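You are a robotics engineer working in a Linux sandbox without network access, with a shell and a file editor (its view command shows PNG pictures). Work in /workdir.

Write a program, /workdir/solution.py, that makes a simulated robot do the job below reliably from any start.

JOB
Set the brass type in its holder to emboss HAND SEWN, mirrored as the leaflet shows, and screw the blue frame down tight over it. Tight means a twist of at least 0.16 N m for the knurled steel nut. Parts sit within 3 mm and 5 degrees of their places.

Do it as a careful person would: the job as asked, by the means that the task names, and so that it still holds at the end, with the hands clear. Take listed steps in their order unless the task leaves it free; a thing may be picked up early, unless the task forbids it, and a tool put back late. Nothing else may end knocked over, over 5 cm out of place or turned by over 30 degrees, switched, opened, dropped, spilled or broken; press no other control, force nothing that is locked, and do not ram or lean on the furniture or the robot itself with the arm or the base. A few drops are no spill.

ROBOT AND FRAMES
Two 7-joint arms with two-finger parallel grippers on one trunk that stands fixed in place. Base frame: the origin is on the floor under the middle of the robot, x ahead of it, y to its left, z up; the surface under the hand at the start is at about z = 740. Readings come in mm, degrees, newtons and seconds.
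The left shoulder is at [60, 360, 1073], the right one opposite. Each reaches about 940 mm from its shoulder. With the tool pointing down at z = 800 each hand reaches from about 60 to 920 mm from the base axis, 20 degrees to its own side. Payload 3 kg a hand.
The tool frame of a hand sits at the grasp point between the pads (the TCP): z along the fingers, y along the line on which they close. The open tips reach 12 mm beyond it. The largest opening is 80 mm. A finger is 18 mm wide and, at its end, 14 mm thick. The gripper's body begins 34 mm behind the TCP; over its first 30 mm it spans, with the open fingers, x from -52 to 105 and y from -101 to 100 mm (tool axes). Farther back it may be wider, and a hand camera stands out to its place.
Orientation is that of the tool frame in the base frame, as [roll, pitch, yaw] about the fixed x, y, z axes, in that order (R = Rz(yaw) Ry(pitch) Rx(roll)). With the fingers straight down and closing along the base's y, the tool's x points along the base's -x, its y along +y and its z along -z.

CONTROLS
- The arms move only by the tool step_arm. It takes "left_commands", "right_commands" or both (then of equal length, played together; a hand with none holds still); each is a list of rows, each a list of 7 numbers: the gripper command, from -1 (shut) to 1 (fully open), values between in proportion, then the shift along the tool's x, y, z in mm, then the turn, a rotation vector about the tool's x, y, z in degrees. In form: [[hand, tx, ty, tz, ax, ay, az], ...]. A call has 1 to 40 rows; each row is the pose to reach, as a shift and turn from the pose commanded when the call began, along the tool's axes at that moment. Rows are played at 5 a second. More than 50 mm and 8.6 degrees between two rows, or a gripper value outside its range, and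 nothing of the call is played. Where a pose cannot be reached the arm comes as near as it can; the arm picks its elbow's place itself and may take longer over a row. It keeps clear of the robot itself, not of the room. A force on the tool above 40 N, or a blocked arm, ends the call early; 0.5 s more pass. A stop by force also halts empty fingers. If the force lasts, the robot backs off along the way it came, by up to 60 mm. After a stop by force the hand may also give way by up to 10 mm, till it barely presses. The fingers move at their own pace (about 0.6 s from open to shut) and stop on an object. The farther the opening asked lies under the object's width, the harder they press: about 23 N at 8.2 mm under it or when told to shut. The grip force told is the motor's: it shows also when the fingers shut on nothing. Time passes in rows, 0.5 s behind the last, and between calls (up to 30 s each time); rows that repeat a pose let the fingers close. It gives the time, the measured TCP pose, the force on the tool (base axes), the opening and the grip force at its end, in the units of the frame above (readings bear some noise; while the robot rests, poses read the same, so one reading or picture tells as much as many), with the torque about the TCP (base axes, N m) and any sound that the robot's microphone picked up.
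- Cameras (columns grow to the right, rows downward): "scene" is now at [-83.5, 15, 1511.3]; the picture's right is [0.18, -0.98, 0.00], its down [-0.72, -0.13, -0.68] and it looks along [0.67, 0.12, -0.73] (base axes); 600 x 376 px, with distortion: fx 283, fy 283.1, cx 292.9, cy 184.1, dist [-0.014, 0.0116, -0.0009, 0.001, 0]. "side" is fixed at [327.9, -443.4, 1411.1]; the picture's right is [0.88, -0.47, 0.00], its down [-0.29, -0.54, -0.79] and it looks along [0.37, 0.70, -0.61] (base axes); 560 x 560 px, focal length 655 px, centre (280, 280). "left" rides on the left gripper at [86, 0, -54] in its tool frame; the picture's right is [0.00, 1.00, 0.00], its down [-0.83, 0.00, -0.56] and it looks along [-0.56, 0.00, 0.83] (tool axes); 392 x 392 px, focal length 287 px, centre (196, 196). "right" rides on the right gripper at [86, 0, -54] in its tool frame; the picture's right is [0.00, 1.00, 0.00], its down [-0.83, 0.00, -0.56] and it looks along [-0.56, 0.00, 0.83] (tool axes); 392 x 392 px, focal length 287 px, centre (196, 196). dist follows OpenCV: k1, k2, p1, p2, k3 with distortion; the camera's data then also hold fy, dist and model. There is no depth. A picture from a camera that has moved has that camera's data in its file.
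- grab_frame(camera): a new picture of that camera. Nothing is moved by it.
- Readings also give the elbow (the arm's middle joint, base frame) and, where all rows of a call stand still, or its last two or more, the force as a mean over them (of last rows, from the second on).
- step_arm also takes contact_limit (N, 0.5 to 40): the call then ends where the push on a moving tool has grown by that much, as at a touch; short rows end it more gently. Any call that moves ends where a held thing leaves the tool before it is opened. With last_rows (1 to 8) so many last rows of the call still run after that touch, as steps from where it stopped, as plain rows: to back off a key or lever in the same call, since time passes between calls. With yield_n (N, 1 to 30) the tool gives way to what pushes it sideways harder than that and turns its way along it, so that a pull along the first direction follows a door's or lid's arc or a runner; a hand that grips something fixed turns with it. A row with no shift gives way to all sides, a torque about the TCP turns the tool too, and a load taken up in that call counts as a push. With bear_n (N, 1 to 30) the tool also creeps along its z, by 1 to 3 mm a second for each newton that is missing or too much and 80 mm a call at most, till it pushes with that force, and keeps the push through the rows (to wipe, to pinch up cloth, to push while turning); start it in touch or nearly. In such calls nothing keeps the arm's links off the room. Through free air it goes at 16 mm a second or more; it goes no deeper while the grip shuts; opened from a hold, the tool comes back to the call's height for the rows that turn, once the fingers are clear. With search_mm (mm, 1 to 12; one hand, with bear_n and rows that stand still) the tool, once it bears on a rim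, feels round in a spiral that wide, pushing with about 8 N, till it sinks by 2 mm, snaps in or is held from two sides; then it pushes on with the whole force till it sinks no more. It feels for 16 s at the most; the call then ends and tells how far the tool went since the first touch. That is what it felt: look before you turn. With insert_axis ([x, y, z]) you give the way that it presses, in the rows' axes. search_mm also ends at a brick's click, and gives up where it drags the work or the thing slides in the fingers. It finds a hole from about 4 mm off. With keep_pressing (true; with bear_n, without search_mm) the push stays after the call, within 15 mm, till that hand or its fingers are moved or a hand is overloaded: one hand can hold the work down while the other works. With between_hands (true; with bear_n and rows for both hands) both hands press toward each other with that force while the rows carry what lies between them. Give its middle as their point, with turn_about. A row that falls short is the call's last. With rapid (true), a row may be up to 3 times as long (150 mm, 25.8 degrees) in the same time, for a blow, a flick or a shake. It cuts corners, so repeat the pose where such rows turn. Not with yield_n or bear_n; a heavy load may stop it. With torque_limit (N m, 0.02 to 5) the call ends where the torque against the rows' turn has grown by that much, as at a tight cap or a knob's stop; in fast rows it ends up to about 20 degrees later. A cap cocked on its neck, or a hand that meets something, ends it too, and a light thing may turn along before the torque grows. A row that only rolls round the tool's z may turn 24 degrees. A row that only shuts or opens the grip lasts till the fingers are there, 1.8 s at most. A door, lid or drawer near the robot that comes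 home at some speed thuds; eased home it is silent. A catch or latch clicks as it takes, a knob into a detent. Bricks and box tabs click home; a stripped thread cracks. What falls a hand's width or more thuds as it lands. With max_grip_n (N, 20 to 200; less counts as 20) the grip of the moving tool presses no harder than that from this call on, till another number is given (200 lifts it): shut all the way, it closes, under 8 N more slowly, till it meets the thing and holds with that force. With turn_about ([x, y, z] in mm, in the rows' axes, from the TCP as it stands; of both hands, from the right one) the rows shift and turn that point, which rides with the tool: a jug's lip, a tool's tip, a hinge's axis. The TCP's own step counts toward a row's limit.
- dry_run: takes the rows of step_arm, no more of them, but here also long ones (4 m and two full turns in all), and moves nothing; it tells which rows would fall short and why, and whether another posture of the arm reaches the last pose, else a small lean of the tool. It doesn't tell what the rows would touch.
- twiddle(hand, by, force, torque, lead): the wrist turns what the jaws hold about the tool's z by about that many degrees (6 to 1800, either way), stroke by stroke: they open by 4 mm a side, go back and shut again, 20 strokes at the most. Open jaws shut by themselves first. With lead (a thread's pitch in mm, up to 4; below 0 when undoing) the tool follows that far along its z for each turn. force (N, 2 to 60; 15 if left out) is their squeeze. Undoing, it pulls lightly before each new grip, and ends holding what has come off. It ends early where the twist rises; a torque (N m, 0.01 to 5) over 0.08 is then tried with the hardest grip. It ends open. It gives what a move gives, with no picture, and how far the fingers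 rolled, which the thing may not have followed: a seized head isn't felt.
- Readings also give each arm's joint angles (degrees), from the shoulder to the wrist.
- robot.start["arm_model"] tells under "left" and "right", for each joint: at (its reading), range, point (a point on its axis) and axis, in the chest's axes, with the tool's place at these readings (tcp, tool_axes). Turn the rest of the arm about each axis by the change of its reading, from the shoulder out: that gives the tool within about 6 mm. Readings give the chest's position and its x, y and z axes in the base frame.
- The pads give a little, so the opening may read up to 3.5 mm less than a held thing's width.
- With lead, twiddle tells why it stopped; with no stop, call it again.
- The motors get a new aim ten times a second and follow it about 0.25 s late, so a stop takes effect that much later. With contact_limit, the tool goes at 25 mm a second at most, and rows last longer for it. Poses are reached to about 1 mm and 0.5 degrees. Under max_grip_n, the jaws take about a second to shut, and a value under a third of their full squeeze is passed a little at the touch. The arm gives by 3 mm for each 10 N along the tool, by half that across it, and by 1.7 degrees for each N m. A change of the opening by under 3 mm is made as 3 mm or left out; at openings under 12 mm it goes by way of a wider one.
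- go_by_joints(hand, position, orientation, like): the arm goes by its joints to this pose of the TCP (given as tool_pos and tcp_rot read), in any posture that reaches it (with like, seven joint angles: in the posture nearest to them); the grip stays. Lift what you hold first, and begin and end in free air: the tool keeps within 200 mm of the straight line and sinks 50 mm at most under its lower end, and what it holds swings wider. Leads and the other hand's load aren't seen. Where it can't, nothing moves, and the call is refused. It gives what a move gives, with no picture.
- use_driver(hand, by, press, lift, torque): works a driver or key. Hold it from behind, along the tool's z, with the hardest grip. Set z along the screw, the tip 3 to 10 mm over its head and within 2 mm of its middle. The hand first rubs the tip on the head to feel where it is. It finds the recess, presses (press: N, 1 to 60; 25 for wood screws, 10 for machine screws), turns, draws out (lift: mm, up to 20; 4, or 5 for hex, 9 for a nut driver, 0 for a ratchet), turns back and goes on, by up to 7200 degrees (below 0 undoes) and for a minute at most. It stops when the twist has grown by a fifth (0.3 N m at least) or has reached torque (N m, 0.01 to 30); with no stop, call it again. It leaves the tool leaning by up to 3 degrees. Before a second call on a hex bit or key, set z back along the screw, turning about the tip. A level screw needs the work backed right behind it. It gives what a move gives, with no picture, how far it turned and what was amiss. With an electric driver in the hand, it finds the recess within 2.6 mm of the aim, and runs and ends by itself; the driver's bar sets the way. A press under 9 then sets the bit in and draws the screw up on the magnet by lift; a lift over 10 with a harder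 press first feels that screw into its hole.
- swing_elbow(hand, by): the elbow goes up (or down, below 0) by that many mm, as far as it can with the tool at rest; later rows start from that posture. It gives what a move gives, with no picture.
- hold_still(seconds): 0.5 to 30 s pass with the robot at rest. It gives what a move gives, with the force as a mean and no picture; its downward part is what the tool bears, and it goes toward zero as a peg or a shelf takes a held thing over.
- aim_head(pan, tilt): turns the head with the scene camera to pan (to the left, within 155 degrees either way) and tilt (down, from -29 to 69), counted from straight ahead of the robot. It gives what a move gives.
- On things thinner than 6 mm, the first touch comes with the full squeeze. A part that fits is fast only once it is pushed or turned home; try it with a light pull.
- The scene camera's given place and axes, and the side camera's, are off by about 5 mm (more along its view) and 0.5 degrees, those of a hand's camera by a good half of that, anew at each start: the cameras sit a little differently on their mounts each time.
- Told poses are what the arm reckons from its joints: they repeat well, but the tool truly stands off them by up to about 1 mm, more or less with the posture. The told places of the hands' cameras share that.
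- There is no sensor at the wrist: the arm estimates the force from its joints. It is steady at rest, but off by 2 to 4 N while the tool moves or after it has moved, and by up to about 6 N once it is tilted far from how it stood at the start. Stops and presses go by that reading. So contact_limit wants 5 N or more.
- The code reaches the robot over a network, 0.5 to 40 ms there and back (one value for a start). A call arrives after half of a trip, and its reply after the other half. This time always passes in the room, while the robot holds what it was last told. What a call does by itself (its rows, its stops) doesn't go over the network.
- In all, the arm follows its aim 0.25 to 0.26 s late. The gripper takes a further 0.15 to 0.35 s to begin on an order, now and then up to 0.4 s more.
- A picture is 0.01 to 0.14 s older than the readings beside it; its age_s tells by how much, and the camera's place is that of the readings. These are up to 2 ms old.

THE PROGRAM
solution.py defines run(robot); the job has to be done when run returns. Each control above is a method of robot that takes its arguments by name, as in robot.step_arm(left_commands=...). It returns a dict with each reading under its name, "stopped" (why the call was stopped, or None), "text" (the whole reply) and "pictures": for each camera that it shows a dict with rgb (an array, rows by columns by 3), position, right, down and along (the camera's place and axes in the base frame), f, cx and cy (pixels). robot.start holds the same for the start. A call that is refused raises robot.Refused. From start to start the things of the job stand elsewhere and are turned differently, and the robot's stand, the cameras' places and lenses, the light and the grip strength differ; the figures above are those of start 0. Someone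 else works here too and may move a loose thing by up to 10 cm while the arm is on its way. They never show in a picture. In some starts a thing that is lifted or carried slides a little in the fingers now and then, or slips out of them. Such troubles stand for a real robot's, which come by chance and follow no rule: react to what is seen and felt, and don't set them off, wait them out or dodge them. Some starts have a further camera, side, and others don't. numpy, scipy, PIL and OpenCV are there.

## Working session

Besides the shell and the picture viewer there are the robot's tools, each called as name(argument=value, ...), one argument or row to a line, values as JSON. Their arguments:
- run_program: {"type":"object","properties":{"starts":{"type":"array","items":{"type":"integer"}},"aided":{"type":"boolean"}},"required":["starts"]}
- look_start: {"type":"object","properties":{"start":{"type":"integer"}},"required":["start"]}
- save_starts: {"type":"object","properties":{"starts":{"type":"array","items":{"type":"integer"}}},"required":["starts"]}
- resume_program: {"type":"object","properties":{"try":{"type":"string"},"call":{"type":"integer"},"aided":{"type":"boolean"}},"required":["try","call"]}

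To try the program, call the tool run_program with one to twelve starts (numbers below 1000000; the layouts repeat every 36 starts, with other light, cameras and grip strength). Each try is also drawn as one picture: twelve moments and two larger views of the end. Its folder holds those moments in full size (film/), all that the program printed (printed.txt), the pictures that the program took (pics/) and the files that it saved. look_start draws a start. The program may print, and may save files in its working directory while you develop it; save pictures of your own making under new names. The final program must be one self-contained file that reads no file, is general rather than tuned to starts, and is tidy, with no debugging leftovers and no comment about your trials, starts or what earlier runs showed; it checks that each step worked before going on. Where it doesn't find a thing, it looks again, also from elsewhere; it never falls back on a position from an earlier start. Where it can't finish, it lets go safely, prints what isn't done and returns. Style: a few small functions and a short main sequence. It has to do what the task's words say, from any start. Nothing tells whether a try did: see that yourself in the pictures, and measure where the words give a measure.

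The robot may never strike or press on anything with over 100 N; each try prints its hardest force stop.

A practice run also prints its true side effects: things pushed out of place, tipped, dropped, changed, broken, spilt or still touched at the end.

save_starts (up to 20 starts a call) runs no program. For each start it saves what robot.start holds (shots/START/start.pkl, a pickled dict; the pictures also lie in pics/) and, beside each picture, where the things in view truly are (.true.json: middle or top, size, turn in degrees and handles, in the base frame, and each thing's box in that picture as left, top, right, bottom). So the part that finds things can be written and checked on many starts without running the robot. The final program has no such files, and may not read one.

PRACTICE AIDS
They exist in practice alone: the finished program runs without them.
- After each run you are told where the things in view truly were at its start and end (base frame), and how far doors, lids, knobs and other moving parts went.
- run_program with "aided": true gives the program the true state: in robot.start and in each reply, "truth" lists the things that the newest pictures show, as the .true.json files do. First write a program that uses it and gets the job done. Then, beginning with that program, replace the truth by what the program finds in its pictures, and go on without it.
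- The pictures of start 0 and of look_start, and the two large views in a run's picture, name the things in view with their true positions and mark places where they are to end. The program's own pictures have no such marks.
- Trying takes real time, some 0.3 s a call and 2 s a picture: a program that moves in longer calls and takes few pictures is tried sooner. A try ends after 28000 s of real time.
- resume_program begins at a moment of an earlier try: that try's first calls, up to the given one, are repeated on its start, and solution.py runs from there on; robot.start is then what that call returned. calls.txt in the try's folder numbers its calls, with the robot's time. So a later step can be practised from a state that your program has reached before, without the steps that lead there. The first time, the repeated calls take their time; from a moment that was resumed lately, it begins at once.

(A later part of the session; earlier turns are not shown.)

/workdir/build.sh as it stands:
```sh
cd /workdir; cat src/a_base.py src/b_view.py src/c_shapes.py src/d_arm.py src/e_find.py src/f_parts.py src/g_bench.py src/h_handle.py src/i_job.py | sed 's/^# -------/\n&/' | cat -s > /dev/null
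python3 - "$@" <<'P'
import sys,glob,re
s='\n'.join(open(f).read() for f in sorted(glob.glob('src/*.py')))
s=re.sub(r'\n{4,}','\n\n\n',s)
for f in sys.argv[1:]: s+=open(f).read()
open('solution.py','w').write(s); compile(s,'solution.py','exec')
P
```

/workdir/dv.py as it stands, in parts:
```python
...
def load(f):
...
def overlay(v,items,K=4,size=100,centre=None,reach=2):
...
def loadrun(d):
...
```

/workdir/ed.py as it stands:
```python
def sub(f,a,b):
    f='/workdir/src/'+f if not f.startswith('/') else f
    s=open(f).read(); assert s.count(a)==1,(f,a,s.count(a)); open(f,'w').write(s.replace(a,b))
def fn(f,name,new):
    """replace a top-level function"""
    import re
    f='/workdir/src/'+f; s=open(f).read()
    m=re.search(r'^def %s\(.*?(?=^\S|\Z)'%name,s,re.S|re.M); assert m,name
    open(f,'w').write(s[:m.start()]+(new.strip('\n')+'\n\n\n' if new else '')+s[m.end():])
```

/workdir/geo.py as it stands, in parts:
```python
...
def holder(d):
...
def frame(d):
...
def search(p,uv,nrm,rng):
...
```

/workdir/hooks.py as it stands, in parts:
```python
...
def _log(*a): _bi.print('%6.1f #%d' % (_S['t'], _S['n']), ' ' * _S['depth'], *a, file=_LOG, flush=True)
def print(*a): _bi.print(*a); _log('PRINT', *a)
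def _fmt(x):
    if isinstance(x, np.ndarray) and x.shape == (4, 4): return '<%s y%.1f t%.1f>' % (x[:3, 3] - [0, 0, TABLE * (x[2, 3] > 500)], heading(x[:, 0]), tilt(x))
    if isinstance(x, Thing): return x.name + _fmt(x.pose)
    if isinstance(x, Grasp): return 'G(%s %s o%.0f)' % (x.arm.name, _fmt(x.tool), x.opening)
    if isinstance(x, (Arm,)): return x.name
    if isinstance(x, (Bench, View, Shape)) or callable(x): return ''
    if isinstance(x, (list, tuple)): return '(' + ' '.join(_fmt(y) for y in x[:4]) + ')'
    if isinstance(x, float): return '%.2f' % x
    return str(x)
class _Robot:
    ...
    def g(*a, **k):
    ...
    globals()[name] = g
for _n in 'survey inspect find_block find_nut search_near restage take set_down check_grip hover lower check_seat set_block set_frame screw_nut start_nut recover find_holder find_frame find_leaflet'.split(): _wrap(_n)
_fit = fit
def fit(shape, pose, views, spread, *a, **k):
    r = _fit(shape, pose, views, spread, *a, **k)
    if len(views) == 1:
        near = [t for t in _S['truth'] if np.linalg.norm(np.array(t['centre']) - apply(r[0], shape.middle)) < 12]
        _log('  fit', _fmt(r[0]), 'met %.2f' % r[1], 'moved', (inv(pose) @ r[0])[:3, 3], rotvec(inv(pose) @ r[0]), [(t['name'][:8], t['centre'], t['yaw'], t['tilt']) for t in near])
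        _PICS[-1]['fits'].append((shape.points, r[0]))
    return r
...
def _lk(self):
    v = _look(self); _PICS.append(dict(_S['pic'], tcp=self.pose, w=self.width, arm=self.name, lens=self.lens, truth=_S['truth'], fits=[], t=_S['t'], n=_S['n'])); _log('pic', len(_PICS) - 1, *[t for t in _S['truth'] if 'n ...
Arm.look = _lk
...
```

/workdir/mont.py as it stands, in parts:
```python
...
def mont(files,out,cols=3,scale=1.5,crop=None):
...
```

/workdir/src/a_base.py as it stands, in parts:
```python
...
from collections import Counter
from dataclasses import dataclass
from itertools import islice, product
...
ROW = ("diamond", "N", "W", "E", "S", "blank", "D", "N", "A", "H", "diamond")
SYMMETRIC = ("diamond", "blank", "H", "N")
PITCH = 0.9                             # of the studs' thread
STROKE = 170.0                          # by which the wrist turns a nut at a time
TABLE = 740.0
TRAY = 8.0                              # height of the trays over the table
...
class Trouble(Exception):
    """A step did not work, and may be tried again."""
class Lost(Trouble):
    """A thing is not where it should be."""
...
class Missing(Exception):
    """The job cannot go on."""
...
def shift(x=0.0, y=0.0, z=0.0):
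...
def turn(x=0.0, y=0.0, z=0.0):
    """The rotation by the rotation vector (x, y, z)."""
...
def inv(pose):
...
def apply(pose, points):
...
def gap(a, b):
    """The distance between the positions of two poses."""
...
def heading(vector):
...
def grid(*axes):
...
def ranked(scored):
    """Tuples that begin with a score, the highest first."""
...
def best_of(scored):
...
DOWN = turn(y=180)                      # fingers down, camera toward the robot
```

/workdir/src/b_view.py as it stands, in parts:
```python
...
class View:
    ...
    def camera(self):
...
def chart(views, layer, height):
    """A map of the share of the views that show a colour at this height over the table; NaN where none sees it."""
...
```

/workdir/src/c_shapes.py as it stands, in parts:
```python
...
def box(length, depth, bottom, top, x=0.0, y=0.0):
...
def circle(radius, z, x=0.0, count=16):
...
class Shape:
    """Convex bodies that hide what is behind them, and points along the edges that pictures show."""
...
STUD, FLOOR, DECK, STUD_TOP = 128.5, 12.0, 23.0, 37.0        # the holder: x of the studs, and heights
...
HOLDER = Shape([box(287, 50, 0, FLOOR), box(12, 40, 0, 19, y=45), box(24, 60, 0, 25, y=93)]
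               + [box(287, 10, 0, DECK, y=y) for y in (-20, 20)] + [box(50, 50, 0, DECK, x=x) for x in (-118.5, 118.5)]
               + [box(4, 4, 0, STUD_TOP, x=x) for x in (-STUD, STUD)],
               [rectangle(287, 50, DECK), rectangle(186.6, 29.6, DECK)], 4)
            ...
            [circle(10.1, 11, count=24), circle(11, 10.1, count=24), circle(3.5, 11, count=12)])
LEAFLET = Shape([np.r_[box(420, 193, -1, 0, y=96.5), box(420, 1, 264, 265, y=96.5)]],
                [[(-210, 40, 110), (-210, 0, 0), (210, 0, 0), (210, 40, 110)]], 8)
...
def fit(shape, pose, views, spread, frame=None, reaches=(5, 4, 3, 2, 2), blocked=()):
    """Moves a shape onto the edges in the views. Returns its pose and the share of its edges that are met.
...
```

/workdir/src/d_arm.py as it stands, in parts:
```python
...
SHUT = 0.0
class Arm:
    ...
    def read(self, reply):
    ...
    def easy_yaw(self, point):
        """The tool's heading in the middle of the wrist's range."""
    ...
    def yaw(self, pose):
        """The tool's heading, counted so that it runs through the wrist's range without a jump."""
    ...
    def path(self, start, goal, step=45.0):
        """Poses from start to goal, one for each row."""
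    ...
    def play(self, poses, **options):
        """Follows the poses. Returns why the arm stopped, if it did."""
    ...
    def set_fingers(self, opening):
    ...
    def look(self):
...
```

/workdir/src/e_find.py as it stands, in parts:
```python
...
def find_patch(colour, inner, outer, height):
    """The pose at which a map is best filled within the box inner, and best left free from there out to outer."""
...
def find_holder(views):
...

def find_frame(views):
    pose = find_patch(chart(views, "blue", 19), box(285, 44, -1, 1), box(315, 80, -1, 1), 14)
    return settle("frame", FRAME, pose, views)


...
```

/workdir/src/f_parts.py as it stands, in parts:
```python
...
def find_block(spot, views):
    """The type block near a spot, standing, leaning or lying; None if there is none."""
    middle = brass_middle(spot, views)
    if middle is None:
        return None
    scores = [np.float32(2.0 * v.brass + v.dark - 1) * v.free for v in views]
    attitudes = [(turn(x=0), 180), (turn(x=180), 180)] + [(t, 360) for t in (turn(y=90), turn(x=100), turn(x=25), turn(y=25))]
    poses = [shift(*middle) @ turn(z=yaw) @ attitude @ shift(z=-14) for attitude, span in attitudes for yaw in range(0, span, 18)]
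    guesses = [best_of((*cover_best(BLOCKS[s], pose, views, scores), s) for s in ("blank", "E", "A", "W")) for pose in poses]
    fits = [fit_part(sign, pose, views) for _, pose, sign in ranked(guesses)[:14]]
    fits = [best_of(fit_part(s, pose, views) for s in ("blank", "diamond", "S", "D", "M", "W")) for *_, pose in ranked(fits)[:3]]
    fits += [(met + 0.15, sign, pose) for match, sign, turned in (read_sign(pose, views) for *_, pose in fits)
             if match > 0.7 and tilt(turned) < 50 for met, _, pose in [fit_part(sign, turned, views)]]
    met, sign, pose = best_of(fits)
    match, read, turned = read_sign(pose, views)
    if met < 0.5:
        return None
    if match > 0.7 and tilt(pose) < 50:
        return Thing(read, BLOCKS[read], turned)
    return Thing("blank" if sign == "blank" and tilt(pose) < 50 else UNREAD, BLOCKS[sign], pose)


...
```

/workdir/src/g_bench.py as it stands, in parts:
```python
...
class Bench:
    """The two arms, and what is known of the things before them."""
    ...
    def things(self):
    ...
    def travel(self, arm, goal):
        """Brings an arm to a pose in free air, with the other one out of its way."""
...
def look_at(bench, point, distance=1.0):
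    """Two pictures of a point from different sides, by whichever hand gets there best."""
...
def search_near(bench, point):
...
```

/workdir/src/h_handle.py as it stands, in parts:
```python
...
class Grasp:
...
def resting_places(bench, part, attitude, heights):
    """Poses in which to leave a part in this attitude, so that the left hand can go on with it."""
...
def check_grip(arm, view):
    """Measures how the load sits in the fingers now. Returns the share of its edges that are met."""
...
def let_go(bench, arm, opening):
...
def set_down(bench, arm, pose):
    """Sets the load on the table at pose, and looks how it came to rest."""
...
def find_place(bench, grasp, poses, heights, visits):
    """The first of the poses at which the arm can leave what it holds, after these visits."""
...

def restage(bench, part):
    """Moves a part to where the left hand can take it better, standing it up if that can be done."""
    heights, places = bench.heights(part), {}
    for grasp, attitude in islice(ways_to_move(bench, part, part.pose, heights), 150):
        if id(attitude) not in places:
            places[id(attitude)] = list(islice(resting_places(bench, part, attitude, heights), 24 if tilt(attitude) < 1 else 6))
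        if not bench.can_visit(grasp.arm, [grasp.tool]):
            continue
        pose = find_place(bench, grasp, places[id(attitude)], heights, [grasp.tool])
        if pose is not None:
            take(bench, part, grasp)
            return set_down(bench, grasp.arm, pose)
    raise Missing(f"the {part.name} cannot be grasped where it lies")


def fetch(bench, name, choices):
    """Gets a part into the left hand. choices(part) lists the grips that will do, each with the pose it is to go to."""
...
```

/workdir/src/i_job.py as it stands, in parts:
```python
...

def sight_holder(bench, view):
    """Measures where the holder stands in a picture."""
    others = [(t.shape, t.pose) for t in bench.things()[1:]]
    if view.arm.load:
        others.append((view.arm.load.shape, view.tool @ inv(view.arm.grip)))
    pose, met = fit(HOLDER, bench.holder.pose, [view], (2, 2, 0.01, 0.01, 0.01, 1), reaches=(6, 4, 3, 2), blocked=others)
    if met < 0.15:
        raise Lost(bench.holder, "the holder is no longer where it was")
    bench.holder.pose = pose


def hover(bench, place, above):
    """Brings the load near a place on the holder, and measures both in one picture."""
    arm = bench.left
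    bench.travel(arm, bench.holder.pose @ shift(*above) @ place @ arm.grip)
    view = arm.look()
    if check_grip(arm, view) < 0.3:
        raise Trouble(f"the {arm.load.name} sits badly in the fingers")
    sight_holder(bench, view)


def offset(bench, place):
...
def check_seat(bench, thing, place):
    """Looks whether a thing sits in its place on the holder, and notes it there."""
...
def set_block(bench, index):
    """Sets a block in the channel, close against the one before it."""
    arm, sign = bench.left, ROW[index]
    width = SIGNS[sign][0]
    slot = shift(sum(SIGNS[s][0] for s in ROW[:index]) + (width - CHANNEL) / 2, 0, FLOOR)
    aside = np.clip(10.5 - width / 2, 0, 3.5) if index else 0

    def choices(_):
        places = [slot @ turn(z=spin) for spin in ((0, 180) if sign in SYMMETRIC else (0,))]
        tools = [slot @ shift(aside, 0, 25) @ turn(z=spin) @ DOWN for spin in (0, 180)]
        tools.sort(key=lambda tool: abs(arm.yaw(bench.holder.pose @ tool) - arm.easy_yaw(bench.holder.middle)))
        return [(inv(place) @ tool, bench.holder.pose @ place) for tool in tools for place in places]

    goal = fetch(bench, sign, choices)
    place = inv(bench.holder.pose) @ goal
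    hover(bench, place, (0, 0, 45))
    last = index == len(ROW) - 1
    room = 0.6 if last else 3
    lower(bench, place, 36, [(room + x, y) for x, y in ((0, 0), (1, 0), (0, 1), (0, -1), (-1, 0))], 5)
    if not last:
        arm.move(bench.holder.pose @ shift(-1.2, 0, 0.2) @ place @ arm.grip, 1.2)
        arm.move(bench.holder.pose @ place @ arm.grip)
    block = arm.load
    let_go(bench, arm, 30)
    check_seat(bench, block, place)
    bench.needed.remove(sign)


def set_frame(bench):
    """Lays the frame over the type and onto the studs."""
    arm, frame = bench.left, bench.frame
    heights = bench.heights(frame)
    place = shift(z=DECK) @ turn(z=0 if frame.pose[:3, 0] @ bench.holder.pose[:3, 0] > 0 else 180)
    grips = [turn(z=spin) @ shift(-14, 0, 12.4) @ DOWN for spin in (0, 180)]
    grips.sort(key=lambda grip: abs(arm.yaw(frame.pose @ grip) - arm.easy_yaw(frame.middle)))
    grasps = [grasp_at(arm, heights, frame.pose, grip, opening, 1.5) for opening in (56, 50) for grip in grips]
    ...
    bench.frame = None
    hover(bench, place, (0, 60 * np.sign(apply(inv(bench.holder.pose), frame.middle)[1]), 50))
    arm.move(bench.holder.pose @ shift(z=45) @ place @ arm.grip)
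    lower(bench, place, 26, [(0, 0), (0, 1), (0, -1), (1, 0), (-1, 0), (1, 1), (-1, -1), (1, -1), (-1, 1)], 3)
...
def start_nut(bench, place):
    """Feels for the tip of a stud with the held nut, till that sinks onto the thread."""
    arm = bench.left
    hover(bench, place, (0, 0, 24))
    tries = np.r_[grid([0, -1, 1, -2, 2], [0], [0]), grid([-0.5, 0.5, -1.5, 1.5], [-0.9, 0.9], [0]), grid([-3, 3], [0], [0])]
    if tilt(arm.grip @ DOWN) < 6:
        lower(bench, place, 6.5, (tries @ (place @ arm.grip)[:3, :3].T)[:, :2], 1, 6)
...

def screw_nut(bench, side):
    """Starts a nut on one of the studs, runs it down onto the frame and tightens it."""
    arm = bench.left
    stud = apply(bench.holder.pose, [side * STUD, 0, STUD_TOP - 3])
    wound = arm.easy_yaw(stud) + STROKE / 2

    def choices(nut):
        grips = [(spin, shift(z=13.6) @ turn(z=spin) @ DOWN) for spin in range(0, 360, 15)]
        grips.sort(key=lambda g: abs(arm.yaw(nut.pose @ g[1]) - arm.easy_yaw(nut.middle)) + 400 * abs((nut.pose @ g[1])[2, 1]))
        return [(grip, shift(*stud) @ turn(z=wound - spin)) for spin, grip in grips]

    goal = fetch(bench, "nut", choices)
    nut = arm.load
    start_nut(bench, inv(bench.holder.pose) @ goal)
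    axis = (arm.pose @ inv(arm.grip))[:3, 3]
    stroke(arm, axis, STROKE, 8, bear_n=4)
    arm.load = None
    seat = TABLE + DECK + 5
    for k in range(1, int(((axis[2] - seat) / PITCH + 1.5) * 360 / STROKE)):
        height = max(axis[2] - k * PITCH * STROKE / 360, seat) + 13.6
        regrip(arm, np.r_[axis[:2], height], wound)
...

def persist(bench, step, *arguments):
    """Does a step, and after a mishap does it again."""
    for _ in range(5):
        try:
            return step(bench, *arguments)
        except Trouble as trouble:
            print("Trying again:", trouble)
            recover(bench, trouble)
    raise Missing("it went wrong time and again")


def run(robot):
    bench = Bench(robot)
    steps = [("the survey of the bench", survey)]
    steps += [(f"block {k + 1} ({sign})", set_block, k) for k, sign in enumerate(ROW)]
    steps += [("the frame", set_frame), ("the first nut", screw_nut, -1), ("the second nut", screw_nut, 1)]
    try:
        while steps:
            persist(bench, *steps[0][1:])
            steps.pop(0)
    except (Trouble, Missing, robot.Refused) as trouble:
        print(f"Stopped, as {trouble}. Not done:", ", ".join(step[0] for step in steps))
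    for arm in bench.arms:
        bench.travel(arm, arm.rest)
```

```bash
cd /workdir
python3 - <<'E'
from ed import *
sub('a_base.py','''STROKE = 170.0                          # by which the wrist turns a nut at a time
''','''STROKE = 190.0                          # by which the wrist turns a nut at a time
TIGHT = 0.16                            # N m
''')
sub('c_shapes.py','''LEAFLET = Shape(''','''STUD_END = Shape([circle(1, 5) @ np.eye(3) if False else box(2, 2, 0, 8)],
                 [circle(2.4, 8.7, count=8)[2:7], circle(2.5, 0, count=8)[[6, 7, 0, 1, 2]], grid([0], [-2.5], [0, 8]), grid([0], [2.5], [0, 8])], 1)
LEAFLET = Shape(''')
sub('c_shapes.py','circle(1, 5) @ np.eye(3) if False else ','')
sub('e_find.py','''def find_frame(views):
    pose = find_patch(chart(views, "blue", 19), box(285, 44, -1, 1), box(315, 80, -1, 1), 14)
''','''def find_frame(views, height=14):
    pose = find_patch(chart(views, "blue", height + 5), box(285, 44, -1, 1), box(315, 80, -1, 1), height)
''')
fn('i_job.py','sight_holder','''
def sight_holder(bench, view):
    """Measures where the holder stands in a picture."""
    others = [(t.shape, t.pose) for t in bench.things()[1:]] + [(view.arm.load.shape, view.tool @ inv(view.arm.grip))]
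    fits = [fit(HOLDER, bench.holder.pose, [view], (2, 2, 0.01, 0.01, 0.01, yaw), None, (6, 4, 3, 2), others) for yaw in (0.01, 1)]
    pose, met = fits[0] if fits[0][1] > fits[1][1] - 0.06 else fits[1]
    if met < 0.3:
        raise Lost(bench.holder, "the holder is no longer where it was")
    bench.holder.pose = pose


def sight_stud(bench, view, side):
    """Measures where a stud stands out of the frame, and moves the holder's place to suit."""
    foot = apply(bench.holder.pose, [side * STUD, 0, DECK + 5])
    start = shift(*foot) @ turn(z=heading(view.camera[:3, 3] - foot))
    met, pose = best_of(fit(STUD_END, start @ shift(x, y), [view], (3, 3, 0.01, 0.01, 0.01, 0.01), reaches=(4, 3, 2))[::-1]
                        for x, y in grid([-2, 0, 2], [-2, 0, 2]))
    if met < 0.4:
        raise Lost(bench.holder, "the holder is no longer where it was")
    bench.holder.pose = pose @ inv(start) @ bench.holder.pose
''')
fn('i_job.py','hover','''
def hover(bench, place, above):
    """Brings the load near a place on the holder, and measures how it is held. Returns the picture."""
    arm = bench.left
    bench.travel(arm, bench.holder.pose @ shift(*above) @ place @ arm.grip)
    view = arm.look()
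    if check_grip(arm, view) < 0.3:
        raise Trouble(f"the {arm.load.name} sits badly in the fingers")
    return view
''')
sub('i_job.py','''    hover(bench, place, (0, 0, 45))
''','''    sight_holder(bench, hover(bench, place, (0, 0, 45)))
''')
sub('i_job.py','''    hover(bench, place, (0, 60 * np.sign(apply(inv(bench.holder.pose), frame.middle)[1]), 50))
''','''    sight_holder(bench, hover(bench, place, (0, 60 * np.sign(apply(inv(bench.holder.pose), frame.middle)[1]), 50)))
''')
sub('i_job.py','''    hover(bench, place, (0, 0, 24))
    tries = np.r_[grid([0, -1, 1, -2, 2], [0], [0]), grid([-0.5, 0.5, -1.5, 1.5], [-0.9, 0.9], [0]), grid([-3, 3], [0], [0])]
''','''    sight_stud(bench, hover(bench, place, (0, 0, 24)), np.sign(place[0, 3]))
    tries = np.r_[grid([0, -1.3, 1.3], [0], [0]), grid([-0.7, 0.7], [-1.2, 1.2], [0]), grid([-2.6, 2.6], [0], [0])]
''')
fn('i_job.py','regrip','''
def twist(arm, point, yaw, angle, step):
    """Grips the nut afresh with the hand at a point and heading, turns it and lets go.

    Returns the twist at the end of the turn: what the wrist's reading falls by as the fingers open.
    """
    start = shift(*point) @ turn(z=arm.yaw(arm.aim)) @ DOWN
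    arm.play(arm.path(arm.aim, start) + rolled(start, point, arm.yaw(start) - yaw, 22))
    arm.set_fingers(SHUT)
    if arm.width < 17:
        raise Trouble("the nut came off its stud")
    arm.play(rolled(arm.aim, point, angle, step, PITCH * angle / 360))
    held = arm.torque[2]
    arm.set_fingers(29)
    return held - arm.torque[2]


def run_down(bench, place):
    """Screws the started nut down, till several short twists have each met the twist asked for."""
    arm = bench.left
    x, y, top = (bench.holder.pose @ place)[:3, 3]
    seat, wound = TABLE + DECK + 5, arm.yaw(arm.aim)
    arm.play(rolled(arm.aim, (arm.pose @ inv(arm.grip))[:3, 3], 160, 8), bear_n=4)
    arm.load = None
    arm.set_fingers(29)
    for height in np.arange(top - 0.5, seat - 0.3, -PITCH * STROKE / 360):
        twist(arm, [x, y, height + 13.6], wound, STROKE, 19)
    for _ in range(4):
        twist(arm, [x, y, seat + 13.4], wound, STROKE, 19)
        twists = [twist(arm, [x, y, seat + 13.2], wound - STROKE + 7.5 * k, 10, 2) for k in range(8)]
        if sum(value > TIGHT for value in twists) >= 3:
            return
    raise Missing("the nut does not get tight")
''')
fn('i_job.py','stroke','''
def rolled(start, axis, angle, step, sink=0.0):
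    """Poses that turn the tool clockwise about the upright through the point axis, as it sinks."""
    count = int(abs(angle) / step + 0.99)
    shares = np.arange(1, count + 1) / max(count, 1)
    return [shift(*axis) @ shift(z=-sink * k) @ turn(z=-angle * k) @ inv(shift(*axis)) @ start for k in shares]
''')
fn('i_job.py','screw_nut','''
def screw_nut(bench, side):
    """Starts a nut on one of the studs, runs it down onto the frame and tightens it."""
    arm = bench.left
    stud = apply(bench.holder.pose, [side * STUD, 0, STUD_TOP - 3])
    wound = arm.easy_yaw(stud) + STROKE / 2

    def choices(nut):
        grips = [(spin, shift(z=13.6) @ turn(z=spin) @ DOWN) for spin in range(0, 360, 15)]
        grips.sort(key=lambda g: abs(arm.yaw(nut.pose @ g[1]) - arm.easy_yaw(nut.middle)) + 400 * abs((nut.pose @ g[1])[2, 1]))
        return [(grip, shift(*stud) @ turn(z=wound - spin)) for spin, grip in grips]

    place = inv(bench.holder.pose) @ fetch(bench, "nut", choices)
    nut = arm.load
    start_nut(bench, place)
    run_down(bench, place)
    let_go(bench, arm, 32)
    check_seat(bench, nut, shift(side * STUD, 0, DECK + 5))
    bench.needed.remove("nut")
''')
fn('i_job.py','recover','''
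def empty_hands(bench):
    """Sets down what the hands hold and lifts them clear. Returns the things that have dropped, each with where."""
    dropped = []
    for arm in bench.arms:
        if arm.load and arm.width < 6:
            dropped.append((arm.load, arm.pose[:3, 3]))
        elif arm.load:
            put_aside(bench, arm)
        if gap(arm.pose, arm.rest) > 30:
            let_go(bench, arm, max(arm.opening, arm.width + 8))
    return dropped


def recover(bench, trouble):
    """Empties the hands, and looks for what has gone astray."""
    astray = [(trouble.thing, trouble.thing.middle)] if isinstance(trouble, Lost) else []
    for thing, point in empty_hands(bench) + astray:
        bench.loose = [part for part in bench.loose if part is not thing]
        if thing.name == "holder":
            find_holder_again(bench)
        elif thing.name == "frame":
            bench.frame = find_frame(look_at(bench, point, 2.4))
        else:
            search_near(bench, point)


def find_holder_again(bench):
    """Finds the holder near its old place; with the frame on it, by that frame."""
    views = look_at(bench, bench.holder.middle, 2.4)
    if not any(part.name == "frame" for part, _ in bench.fitted):
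        bench.holder.pose = find_holder(views).pose
        return
    pose = find_frame(views, DECK).pose @ shift(z=-DECK)
    bench.holder.pose = pose @ turn(z=0 if pose[:3, 0] @ bench.holder.pose[:3, 0] > 0 else 180)
''')
sub('h_handle.py','''def restage(bench, part):''','''def put_aside(bench, arm):
    """Stands the load on a free place of the table."""
    heights = bench.heights(arm.load)
    grasp = Grasp(arm, arm.pose, arm.width + 12, arm.grip)
    pose = find_place(bench, grasp, resting_places(bench, arm.load, turn(), heights), heights, [])
    if pose is None:
        raise Missing(f"there is no room for the {arm.load.name}")
    set_down(bench, arm, pose)


def restage(bench, part):''')
fn('i_job.py','run','''
def run(robot):
    bench = Bench(robot)
    steps = [("the survey of the bench", survey)]
    steps += [(f"block {k + 1} ({sign})", set_block, k) for k, sign in enumerate(ROW)]
    steps += [("the frame", set_frame), ("the first nut", screw_nut, -1), ("the second nut", screw_nut, 1)]
    try:
        while steps:
            persist(bench, *steps[0][1:])
            steps.pop(0)
    except (Trouble, Missing, robot.Refused) as trouble:
        print(f"Stopped, as {trouble}. Not done:", ", ".join(step[0] for step in steps))
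        with suppress(Trouble, Missing, robot.Refused):
            empty_hands(bench)
    for arm in bench.arms:
        with suppress(Trouble, robot.Refused):
            bench.travel(arm, arm.rest)
''')
fn('i_job.py','persist','''
def persist(bench, step, *arguments):
    """Does a step, and after a mishap sets things right and does it again."""
    mishap = None
    for _ in range(6):
        try:
            if mishap:
                recover(bench, mishap)
            return step(bench, *arguments)
        except Trouble as trouble:
            print("Trying again:", trouble)
            mishap = trouble
    raise Missing("it went wrong time and again")
''')
sub('a_base.py','from dataclasses','from contextlib import suppress\nfrom dataclasses')
s=open('/workdir/hooks.py').read()
s=s.replace("find_leaflet'.split()","find_leaflet twist put_aside'.split()").replace("'  fit', _fmt(r[0])","'  fit', _fmt(r[0])")
s=s.replace("    if isinstance(x, float): return '%.2f' % x","    if isinstance(x, float): return '%.2f' % x\n    if isinstance(x, np.ndarray) and x.ndim > 1: return ''")
s=s.replace("_log('pic', len(_PICS) - 1, *[t for","_log('pic', len(_PICS) - 1, *[(t['centre'], t['yaw'], t['tilt']) for")
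s=s.replace("    if len(views) == 1:","    if len(views) == 1 and _PICS:")
open('/workdir/hooks.py','w').write(s)
E
export OMP_NUM_THREADS=1 OPENBLAS_NUM_THREADS=1; python3 - <<'E'
exec(open('/workdir/dv.py').read())
ims=[]
for run,ks in (('runs/015_start37',[(89,328.5),(90,328.5)]),('runs/016_start37',[(89,328.5),(115,71.5)])):
    V=loadrun(run)
    for k,y in ks:
        view=V[k]; foot=np.array([655.5,y,768])
        start = shift(*foot) @ turn(z=heading(view.camera[:3, 3] - foot))
        R=ranked(fit(STUD_END, start @ shift(x, y), [view], (3, 3, 0.01, 0.01, 0.01, 0.01), reaches=(4, 3, 2))[::-1] for x, y in grid([-2, 0, 2], [-2, 0, 2]))
        print([(round(m,2),*p[:2,3].round(1).tolist()) for m,p in R[::2]])
        off=max(fit(STUD_END, start @ shift(dx,dy)@shift(x, y), [view], (3, 3, 0.01, 0.01, 0.01, 0.01), reaches=(4, 3, 2))[1] for x, y in grid([-2, 0, 2], [-2, 0, 2]) for dx,dy in ((15,0),(0,15),(0,-15),(20,20),(30,0)))
        print('elsewhere',off)
        ims.append(overlay(view,[(STUD_END,R[0][1])],6,50,foot+[0,0,4]))
mont(ims,'/workdir/m.png',4,1)
E
```

```text
[(np.float64(0.62), 654.9, 327.3), (np.float64(0.48), 654.9, 327.5), (np.float64(0.43), 654.6, 327.9), (np.float64(0.42), 654.8, 327.8), (np.float64(0.41), 656.2, 329.6)]
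elsewhere 0.25758873684762407
[(np.float64(0.58), 655.4, 327.6), (np.float64(0.55), 655.0, 328.4), (np.float64(0.52), 655.4, 328.6), (np.float64(0.46), 655.5, 328.0), (np.float64(0.43), 655.2, 328.3)]
elsewhere 0.2943747975284164
[(np.float64(0.64), 655.7, 327.9), (np.float64(0.62), 655.1, 328.6), (np.float64(0.57), 655.6, 328.0), (np.float64(0.41), 655.4, 328.2), (np.float64(0.41), 655.5, 328.3)]
elsewhere 0.2798351712117781
[(np.float64(0.57), 654.6, 70.9), (np.float64(0.5), 657.5, 71.4), (np.float64(0.38), 654.9, 71.3), (np.float64(0.33), 654.6, 71.7), (np.float64(0.3), 654.7, 71.6)]
elsewhere 0.3068948679091225
```

View /workdir/m.png

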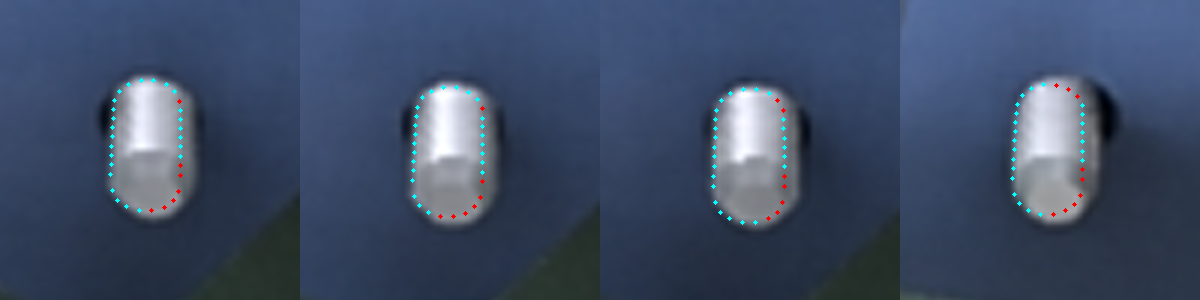

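```bash
cd /workdir && python3 - <<'E'
from ed import *
sub('c_shapes.py','''                 [circle(2.4, 8.7, count=8)[2:7], circle(2.5, 0, count=8)[[6, 7, 0, 1, 2]], grid([0], [-2.5], [0, 8]), grid([0], [2.5], [0, 8])], 1)''',
'''                 [np.r_[circle(3, 8.4)[4:13], circle(3, 0)[12:], circle(3, 0)[1:5], circle(3, 8.4)[4:5]]], 1)''')
sub('a_base.py','PITCH = 0.9 ','PITCH = 1.0 ')
E
export OMP_NUM_THREADS=1 OPENBLAS_NUM_THREADS=1; python3 - <<'E'
exec(open('/workdir/dv.py').read())
ims=[]
for run,ks in (('runs/015_start37',[(89,328.5),(90,328.5)]),('runs/016_start37',[(89,328.5),(115,71.5)])):
    V=loadrun(run)
    for k,y in ks:
        view=V[k]; foot=np.array([655.5,y,768])
        start = shift(*foot) @ turn(z=heading(view.camera[:3, 3] - foot))
        R=ranked(fit(STUD_END, start @ shift(x, y), [view], (3, 3, 0.01, 0.01, 0.01, 0.01), reaches=(4, 3, 2))[::-1] for x, y in grid([-2, 0, 2], [-2, 0, 2]))
        print([(float(round(m,2)),*p[:2,3].round(1).tolist()) for m,p in R[::2]])
        off=max(fit(STUD_END, start @ shift(dx,dy)@shift(x, y), [view], (3, 3, 0.01, 0.01, 0.01, 0.01), reaches=(4, 3, 2))[1] for x, y in grid([-2, 0, 2], [-2, 0, 2]) for dx,dy in ((15,0),(0,15),(0,-15),(20,20),(30,0)))
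        print('elsewhere',off)
E
bash build.sh hooks.py; grep -E '^(start )?[0-9]+' ov.txt | head -3 | cut -c1-200
```

```text
[(0.81, 654.9, 327.9), (0.8, 654.8, 327.9), (0.8, 654.9, 327.9), (0.79, 654.8, 327.9), (0.25, 656.8, 330.6)]
elsewhere 0.28392920438918473
[(0.82, 655.3, 328.1), (0.82, 655.3, 328.1), (0.82, 655.3, 328.2), (0.82, 655.3, 328.1), (0.76, 655.3, 328.2)]
elsewhere 0.31596414924269106
[(0.81, 655.5, 328.4), (0.8, 655.5, 328.4), (0.8, 655.5, 328.4), (0.8, 655.6, 328.4), (0.77, 655.5, 328.4)]
elsewhere 0.2648818747557955
[(0.77, 654.5, 71.5), (0.77, 654.6, 71.5), (0.76, 654.6, 71.5), (0.46, 655.1, 70.3), (0.36, 655.2, 70.5)]
elsewhere 0.30813070870686704
```

```bash
cd /workdir && sed -i 's/    if met < 0.4:\n        raise Lost(bench.holder/X/' src/i_job.py && python3 - <<'E'
from ed import *
sub('i_job.py','''    if met < 0.4:
        raise Lost(bench.holder''','''    if met < 0.5:
        raise Lost(bench.holder''')
E
bash build.sh hooks.py
cat > sm.py <<'E'
"""summary of dev runs"""
import sys,re
for d in sys.argv[1:]:
    L=open(d+'/log.txt').read().split('\n')
    tw=[float(l.split()[-1]) for l in L if 'twist ->' in l]
    cnt=lambda s:sum(s in l for l in L)
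    print('==',d,'t',[l for l in L if l.strip()][-1].split()[0],'restage',cnt(' restage  '),'dry',cnt('dry:'),'40N',cnt('passed its limit'),'twists',len(tw),'last8',tw[-8:])
    for l in L:
        if re.search('PRINT|REFUSED|Error|passed its limit|left the|thud|blocked',l): print('   ',re.sub(r' j \[.*?\]','',l)[:210])
E
```

```text
(no output)
```

run_program(
  starts=[76,72,101,84,77,92],
  aided=true,
)

```text
start 76: the program ran to its end; ended at 362 s after 281 calls; force stops 0; side effects: none; picture: runs/019_start76/film.png
truly, at the start (base frame, mm): type holder middle [763.0, 152.0, 758.0], turned -84.0 degrees; diamond type block middle [552.0, 283.0, 756.0], turned 101.0 degrees; letter n type block middle [561.0, 534.0, 756.0], turned -179.0 degrees; letter w type block middle [478.0, 359.0, 756.0], turned 118.0 degrees; letter e type block middle [510.0, -40.0, 756.0], turned -24.0 degrees; letter s type block middle [644.0, 511.0, 748.0], turned -164.0 degrees; blank space block middle [685.0, 361.0, 761.0], turned -20.0 degrees; letter d type block middle [823.0, -29.0, 749.0], turned -178.0 degrees; letter n type block middle [546.0, 396.0, 756.0], turned -78.0 degrees; letter a type block middle [513.0, 175.0, 756.0], turned 64.0 degrees; letter h type block middle [792.0, 429.0, 764.0], turned 167.0 degrees; diamond type block middle [504.0, 125.0, 756.0], turned 34.0 degrees; blue clamp frame middle [618.0, 145.0, 756.0], turned -86.0 degrees; knurled steel nut middle [501.0, -147.0, 745.0], turned -29.0 degrees; knurled steel nut middle [520.0, -220.0, 745.0], turned -95.0 degrees; letter b type block middle [645.0, 405.0, 764.0], turned -90.0 degrees
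truly, at the end (base frame, mm): type holder middle [763.0, 152.0, 758.0], turned -84.0 degrees; diamond type block middle [707.0, 232.0, 768.0], turned 96.0 degrees; letter n type block middle [561.0, 534.0, 756.0], turned -179.0 degrees; letter w type block middle [711.0, 196.0, 768.0], turned -84.0 degrees; letter e type block middle [713.0, 176.0, 768.0], turned -84.0 degrees; letter s type block middle [715.0, 160.0, 768.0], turned -84.0 degrees; blank space block middle [716.0, 146.0, 765.0], turned -84.0 degrees; letter d type block middle [832.0, 36.0, 749.0], turned -159.0 degrees; letter n type block middle [709.0, 216.0, 768.0], turned 96.0 degrees; letter a type block middle [513.0, 175.0, 756.0], turned 64.0 degrees; letter h type block middle [792.0, 429.0, 764.0], turned 167.0 degrees; diamond type block middle [504.0, 125.0, 756.0], turned 34.0 degrees; blue clamp frame middle [618.0, 145.0, 756.0], turned -86.0 degrees; knurled steel nut middle [501.0, -147.0, 745.0], turned -29.0 degrees; knurled steel nut middle [520.0, -220.0, 745.0], turned -95.0 degrees; bare handle rod middle [665.0, -570.0, 860.0], turned -90.0 degrees
Stopped, as the unread cannot be grasped where it lies. Not done: block 7 (D), block 8 (N), block 9 (A), block 10 (H), block 11 (diamond), the frame, the first nut, the second nut
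t 362.5 calls 281 pics 79 cpu 29

start 72: the program ran to its end; ended at 929 s after 648 calls; force stops 0; side effects: none; picture: runs/019_start72/film.png
truly, at the start (base frame, mm): type holder middle [766.0, 247.0, 758.0], turned -92.0 degrees; diamond type block middle [763.0, 452.0, 764.0], turned -122.0 degrees; letter n type block middle [832.0, 452.0, 756.0], turned -133.0 degrees; letter w type block middle [539.0, 481.0, 756.0], turned -140.0 degrees; letter e type block middle [497.0, 26.0, 756.0], turned 153.0 degrees; letter s type block middle [737.0, 690.0, 756.0], turned 121.0 degrees; blank space block middle [726.0, 576.0, 761.0], turned 12.0 degrees; letter d type block middle [696.0, -132.0, 756.0], turned 131.0 degrees; letter n type block middle [516.0, 305.0, 756.0], turned -90.0 degrees; letter a type block middle [621.0, -79.0, 756.0], turned 137.0 degrees; letter h type block middle [561.0, 563.0, 756.0], turned 79.0 degrees; diamond type block middle [556.0, 261.0, 756.0], turned -153.0 degrees; blue clamp frame middle [619.0, 236.0, 756.0], turned -88.0 degrees; knurled steel nut middle [785.0, -80.0, 751.0], turned -150.0 degrees; knurled steel nut middle [486.0, 171.0, 745.0], turned -50.0 degrees; letter m type block middle [715.0, 5.0, 764.0], turned -91.0 degrees
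truly, at the end (base frame, mm): type holder middle [765.0, 247.0, 758.0], turned -92.0 degrees; diamond type block middle [715.0, 164.0, 768.0], turned 88.0 degrees; letter n type block middle [717.0, 215.0, 768.0], turned 88.0 degrees; letter w type block middle [720.0, 298.0, 768.0], turned -92.0 degrees; letter e type block middle [719.0, 278.0, 768.0], turned -92.0 degrees; letter s type block middle [718.0, 262.0, 768.0], turned -92.0 degrees; blank space block middle [718.0, 248.0, 765.0], turned -92.0 degrees; letter d type block middle [718.0, 232.0, 768.0], turned -92.0 degrees; letter n type block middle [720.0, 319.0, 768.0], turned 88.0 degrees; letter a type block middle [716.0, 197.0, 768.0], turned -92.0 degrees; letter h type block middle [716.0, 179.0, 768.0], turned -92.0 degrees; diamond type block middle [721.0, 334.0, 768.0], turned 88.0 degrees; blue clamp frame middle [719.0, 249.0, 765.0], turned -92.0 degrees; knurled steel nut middle [785.0, -80.0, 751.0], turned -150.0 degrees; knurled steel nut middle [722.0, 377.0, 773.0], turned 42.0 degrees; bare handle rod middle [665.0, -470.0, 860.0], turned -90.0 degrees
Trying again: the H slipped out of the fingers
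Trying again: the diamond does not go down
Stopped, as the nut cannot be grasped where it lies. Not done: the second nut
t 929.2 calls 648 pics 130 cpu 34

start 101: the program ran to its end; ended at 750 s after 511 calls; force stops 0; side effects: none; picture: runs/019_start101/film.png
truly, at the start (base frame, mm): type holder middle [711.0, 139.0, 758.0], turned 92.0 degrees; diamond type block middle [593.0, 592.0, 756.0], turned 105.0 degrees; letter n type block middle [688.0, 500.0, 764.0], turned -146.0 degrees; letter w type block middle [585.0, 493.0, 764.0], turned -96.0 degrees; letter e type block middle [462.0, 159.0, 756.0], turned 38.0 degrees; letter s type block middle [404.0, 224.0, 756.0], turned -69.0 degrees; blank space block middle [448.0, 108.0, 753.0], turned -2.0 degrees; letter d type block middle [382.0, -65.0, 756.0], turned 78.0 degrees; letter n type block middle [705.0, 450.0, 764.0], turned 110.0 degrees; letter a type block middle [683.0, -82.0, 764.0], turned -32.0 degrees; letter h type block middle [792.0, 379.0, 756.0], turned 161.0 degrees; diamond type block middle [561.0, -35.0, 756.0], turned -124.0 degrees; blue clamp frame middle [578.0, 143.0, 756.0], turned -89.0 degrees; knurled steel nut middle [438.0, -159.0, 745.0], turned -32.0 degrees; knurled steel nut middle [853.0, -124.0, 745.0], turned 111.0 degrees; letter b type block middle [580.0, 427.0, 764.0], turned -86.0 degrees
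truly, at the end (base frame, mm): type holder middle [712.0, 138.0, 758.0], turned 92.0 degrees; diamond type block middle [757.0, 224.0, 768.0], turned 92.0 degrees; letter n type block middle [758.0, 172.0, 768.0], turned -88.0 degrees; letter w type block middle [761.0, 91.0, 768.0], turned 92.0 degrees; letter e type block middle [760.0, 111.0, 768.0], turned 92.0 degrees; letter s type block middle [760.0, 127.0, 768.0], turned 92.0 degrees; blank space block middle [759.0, 141.0, 765.0], turned 92.0 degrees; letter d type block middle [759.0, 155.0, 768.0], turned 92.0 degrees; letter n type block middle [762.0, 70.0, 768.0], turned 92.0 degrees; letter a type block middle [758.0, 190.0, 768.0], turned 92.0 degrees; letter h type block middle [757.0, 209.0, 768.0], turned 91.0 degrees; diamond type block middle [762.0, 55.0, 768.0], turned -88.0 degrees; blue clamp frame middle [759.0, 141.0, 765.0], turned -88.0 degrees; knurled steel nut middle [763.0, 12.0, 773.0], turned 68.0 degrees; knurled steel nut middle [853.0, -124.0, 745.0], turned 111.0 degrees; bare handle rod middle [615.0, -570.0, 860.0], turned -90.0 degrees
Stopped, as the nut does not get tight. Not done: the first nut, the second nut
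t 750.3 calls 511 pics 81 cpu 25

start 84: the program ran to its end; ended at 915 s after 675 calls; force stops 0; side effects: none; picture: runs/019_start84/film.png
truly, at the start (base frame, mm): type holder middle [631.0, 133.0, 758.0], turned -90.0 degrees; diamond type block middle [774.0, 209.0, 756.0], turned 93.0 degrees; letter n type block middle [756.0, 339.0, 756.0], turned -82.0 degrees; letter w type block middle [534.0, 539.0, 756.0], turned 158.0 degrees; letter e type block middle [470.0, -123.0, 756.0], turned 5.0 degrees; letter s type block middle [350.0, 225.0, 756.0], turned -143.0 degrees; blank space block middle [463.0, 279.0, 753.0], turned 162.0 degrees; letter d type block middle [564.0, -170.0, 764.0], turned 162.0 degrees; letter n type block middle [660.0, 455.0, 764.0], turned 94.0 degrees; letter a type block middle [782.0, -72.0, 756.0], turned 116.0 degrees; letter h type block middle [636.0, 523.0, 756.0], turned 4.0 degrees; diamond type block middle [448.0, 8.0, 756.0], turned -32.0 degrees; blue clamp frame middle [515.0, 137.0, 756.0], turned -90.0 degrees; knurled steel nut middle [719.0, -98.0, 745.0], turned 74.0 degrees; knurled steel nut middle [594.0, -246.0, 745.0], turned 81.0 degrees; letter m type block middle [545.0, -105.0, 764.0], turned -90.0 degrees
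truly, at the end (base frame, mm): type holder middle [632.0, 132.0, 758.0], turned -90.0 degrees; diamond type block middle [585.0, 47.0, 768.0], turned -90.0 degrees; letter n type block middle [584.0, 99.0, 768.0], turned 90.0 degrees; letter w type block middle [583.0, 181.0, 768.0], turned -90.0 degrees; letter e type block middle [584.0, 161.0, 768.0], turned -90.0 degrees; letter s type block middle [584.0, 145.0, 768.0], turned -90.0 degrees; blank space block middle [584.0, 131.0, 765.0], turned -90.0 degrees; letter d type block middle [584.0, 116.0, 768.0], turned -90.0 degrees; letter n type block middle [584.0, 202.0, 768.0], turned -90.0 degrees; letter a type block middle [584.0, 81.0, 768.0], turned -90.0 degrees; letter h type block middle [584.0, 63.0, 768.0], turned -90.0 degrees; diamond type block middle [583.0, 217.0, 768.0], turned 90.0 degrees; blue clamp frame middle [584.0, 132.0, 765.0], turned -90.0 degrees; knurled steel nut middle [583.0, 260.0, 773.0], turned 93.0 degrees; knurled steel nut middle [585.0, 3.0, 773.0], turned 85.0 degrees; bare handle rod middle [565.0, -570.0, 860.0], turned -90.0 degrees
t 915.1 calls 675 pics 105 cpu 32

start 77: the program ran to its end; ended at 877 s after 738 calls; force stops 0; side effects: none; picture: runs/019_start77/film.png
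truly, at the start (base frame, mm): type holder middle [652.0, 100.0, 758.0], turned -90.0 degrees; diamond type block middle [653.0, 506.0, 756.0], turned -105.0 degrees; letter n type block middle [757.0, 276.0, 756.0], turned -132.0 degrees; letter w type block middle [422.0, 314.0, 756.0], turned -169.0 degrees; letter e type block middle [350.0, -141.0, 756.0], turned -100.0 degrees; letter s type block middle [673.0, 392.0, 764.0], turned -177.0 degrees; blank space block middle [805.0, 335.0, 753.0], turned -113.0 degrees; letter d type block middle [647.0, -224.0, 764.0], turned 93.0 degrees; letter n type block middle [484.0, 406.0, 748.0], turned 144.0 degrees; letter a type block middle [742.0, -164.0, 756.0], turned -165.0 degrees; letter h type block middle [444.0, -32.0, 756.0], turned 111.0 degrees; diamond type block middle [481.0, -116.0, 747.0], turned -44.0 degrees; blue clamp frame middle [515.0, 100.0, 756.0], turned -90.0 degrees; knurled steel nut middle [646.0, -154.0, 753.0], turned -161.0 degrees; knurled steel nut middle [758.0, -22.0, 745.0], turned -33.0 degrees; letter b type block middle [539.0, 354.0, 764.0], turned -89.0 degrees
truly, at the end (base frame, mm): type holder middle [653.0, 100.0, 758.0], turned -90.0 degrees; diamond type block middle [606.0, 186.0, 768.0], turned 90.0 degrees; letter n type block middle [605.0, 170.0, 768.0], turned 90.0 degrees; letter w type block middle [606.0, 150.0, 768.0], turned -90.0 degrees; letter e type block middle [605.0, 129.0, 768.0], turned -90.0 degrees; letter s type block middle [605.0, 114.0, 768.0], turned -90.0 degrees; blank space block middle [605.0, 100.0, 765.0], turned 90.0 degrees; letter d type block middle [605.0, 85.0, 768.0], turned -90.0 degrees; letter n type block middle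 [605.0, 68.0, 768.0], turned -90.0 degrees; letter a type block middle [605.0, 50.0, 768.0], turned -90.0 degrees; letter h type block middle [605.0, 32.0, 768.0], turned 90.0 degrees; diamond type block middle [605.0, 17.0, 768.0], turned 90.0 degrees; blue clamp frame middle [606.0, 101.0, 765.0], turned -90.0 degrees; knurled steel nut middle [606.0, 229.0, 773.0], turned -53.0 degrees; knurled steel nut middle [758.0, -22.0, 745.0], turned -33.0 degrees; bare handle rod middle [565.0, -620.0, 860.0], turned -90.0 degrees
Trying again: the D is no longer where it was
Trying again: the diamond does not go down
Trying again: the diamond does not go down
Stopped, as the nut cannot be grasped where it lies. Not done: the second nut
t 877.2 calls 738 pics 113 cpu 37

start 92: the program ran to its end; ended at 228 s after 168 calls; force stops 0; side effects: none; picture: runs/019_start92/film.png
truly, at the start (base frame, mm): type holder middle [742.0, 156.0, 758.0], turned -91.0 degrees; diamond type block middle [574.0, 413.0, 756.0], turned 62.0 degrees; letter n type block middle [512.0, 285.0, 756.0], turned -163.0 degrees; letter w type block middle [745.0, 394.0, 764.0], turned -45.0 degrees; letter e type block middle [505.0, -138.0, 756.0], turned 0.0 degrees; letter s type block middle [824.0, 430.0, 752.0], turned 97.0 degrees; blank space block middle [688.0, 535.0, 753.0], turned 53.0 degrees; letter d type block middle [630.0, -243.0, 756.0], turned 123.0 degrees; letter n type block middle [785.0, 537.0, 756.0], turned -50.0 degrees; letter a type block middle [851.0, -7.0, 756.0], turned -79.0 degrees; letter h type block middle [638.0, 289.0, 756.0], turned -172.0 degrees; diamond type block middle [435.0, 78.0, 756.0], turned -139.0 degrees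; blue clamp frame middle [570.0, 179.0, 756.0], turned -90.0 degrees; knurled steel nut middle [696.0, -220.0, 745.0], turned 154.0 degrees; knurled steel nut middle [541.0, -67.0, 745.0], turned 48.0 degrees; letter m type block middle [645.0, -105.0, 764.0], turned -90.0 degrees
truly, at the end (base frame, mm): type holder middle [742.0, 156.0, 758.0], turned -91.0 degrees; diamond type block middle [574.0, 413.0, 756.0], turned 62.0 degrees; letter n type block middle [695.0, 227.0, 768.0], turned 89.0 degrees; letter w type block middle [695.0, 206.0, 768.0], turned -91.0 degrees; letter e type block middle [694.0, 186.0, 768.0], turned -91.0 degrees; letter s type block middle [824.0, 430.0, 752.0], turned 97.0 degrees; blank space block middle [688.0, 535.0, 753.0], turned 53.0 degrees; letter d type block middle [630.0, -243.0, 756.0], turned 123.0 degrees; letter n type block middle [785.0, 537.0, 756.0], turned -50.0 degrees; letter a type block middle [851.0, -7.0, 756.0], turned -79.0 degrees; letter h type block middle [638.0, 289.0, 756.0], turned -172.0 degrees; diamond type block middle [695.0, 242.0, 768.0], turned -91.0 degrees; blue clamp frame middle [570.0, 179.0, 756.0], turned -90.0 degrees; knurled steel nut middle [696.0, -220.0, 745.0], turned 154.0 degrees; knurled steel nut middle [541.0, -67.0, 745.0], turned 48.0 degrees; bare handle rod middle [665.0, -570.0, 860.0], turned -90.0 degrees
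Stopped, as the unread cannot be grasped where it lies. Not done: block 5 (S), block 6 (blank), block 7 (D), block 8 (N), block 9 (A), block 10 (H), block 11 (diamond), the frame, the first nut, the second nut
t 227.8 calls 168 pics 55 cpu 24
```

```bash
cd /workdir && python3 sm.py $(ls -d runs/* | tail -6)
```

```text
== runs/019_start101 t 750.3 restage 1 dry 0 40N 0 twists 47 last8 [0.03, 0.06, 0.15, 0.16, 0.04, 0.02, 0.11, 0.2]
     741.8 #507  PRINT Stopped, as the nut does not get tight. Not done: the first nut, the second nut
== runs/019_start72 t 929.2 restage 3 dry 5 40N 0 twists 38 last8 [0.21, 0.18, -0.16, 0.05, 0.1, 0.17, 0.21, -0.08]
     398.7 #266    . l 21  [567.1 550.1 836.8] F [ 0.2  0.  -1.2] Tz 0.07 w 0.0 17.1 stopped in row 3 (left hand): the held thing left the tool; the commanded pose is now the measured one 
     398.7 #266  PRINT Trying again: the H slipped out of the fingers
     504.8 #334  PRINT Trying again: the diamond does not go down
     920.5 #644  PRINT Stopped, as the nut cannot be grasped where it lies. Not done: the second nut
== runs/019_start76 t 362.5 restage 3 dry 22 40N 0 twists 0 last8 []
     353.1 #277  PRINT Stopped, as the unread cannot be grasped where it lies. Not done: block 7 (D), block 8 (N), block 9 (A), block 10 (H), block 11 (diamond), the frame, the first nut, the second nut
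== runs/019_start77 t 877.2 restage 6 dry 0 40N 0 twists 29 last8 [0.31, -0.03, 0.17, 0.13, 0.17, 0.15, 0.01, 0.09]
     336.8 #238  PRINT Trying again: the D is no longer where it was
     559.2 #381  PRINT Trying again: the diamond does not go down
     603.3 #415  PRINT Trying again: the diamond does not go down
     871.0 #736  PRINT Stopped, as the nut cannot be grasped where it lies. Not done: the second nut
== runs/019_start84 t 915.1 restage 6 dry 0 40N 0 twists 40 last8 [0.28, 0.34, 0.48, -0.1, 0.12, 0.15, 0.36, 0.23]
== runs/019_start92 t 227.8 restage 1 dry 0 40N 0 twists 0 last8 []
     219.9 #164  PRINT Stopped, as the unread cannot be grasped where it lies. Not done: block 5 (S), block 6 (blank), block 7 (D), block 8 (N), block 9 (A), block 10 (H), block 11 (diamond), the frame, the first n
```

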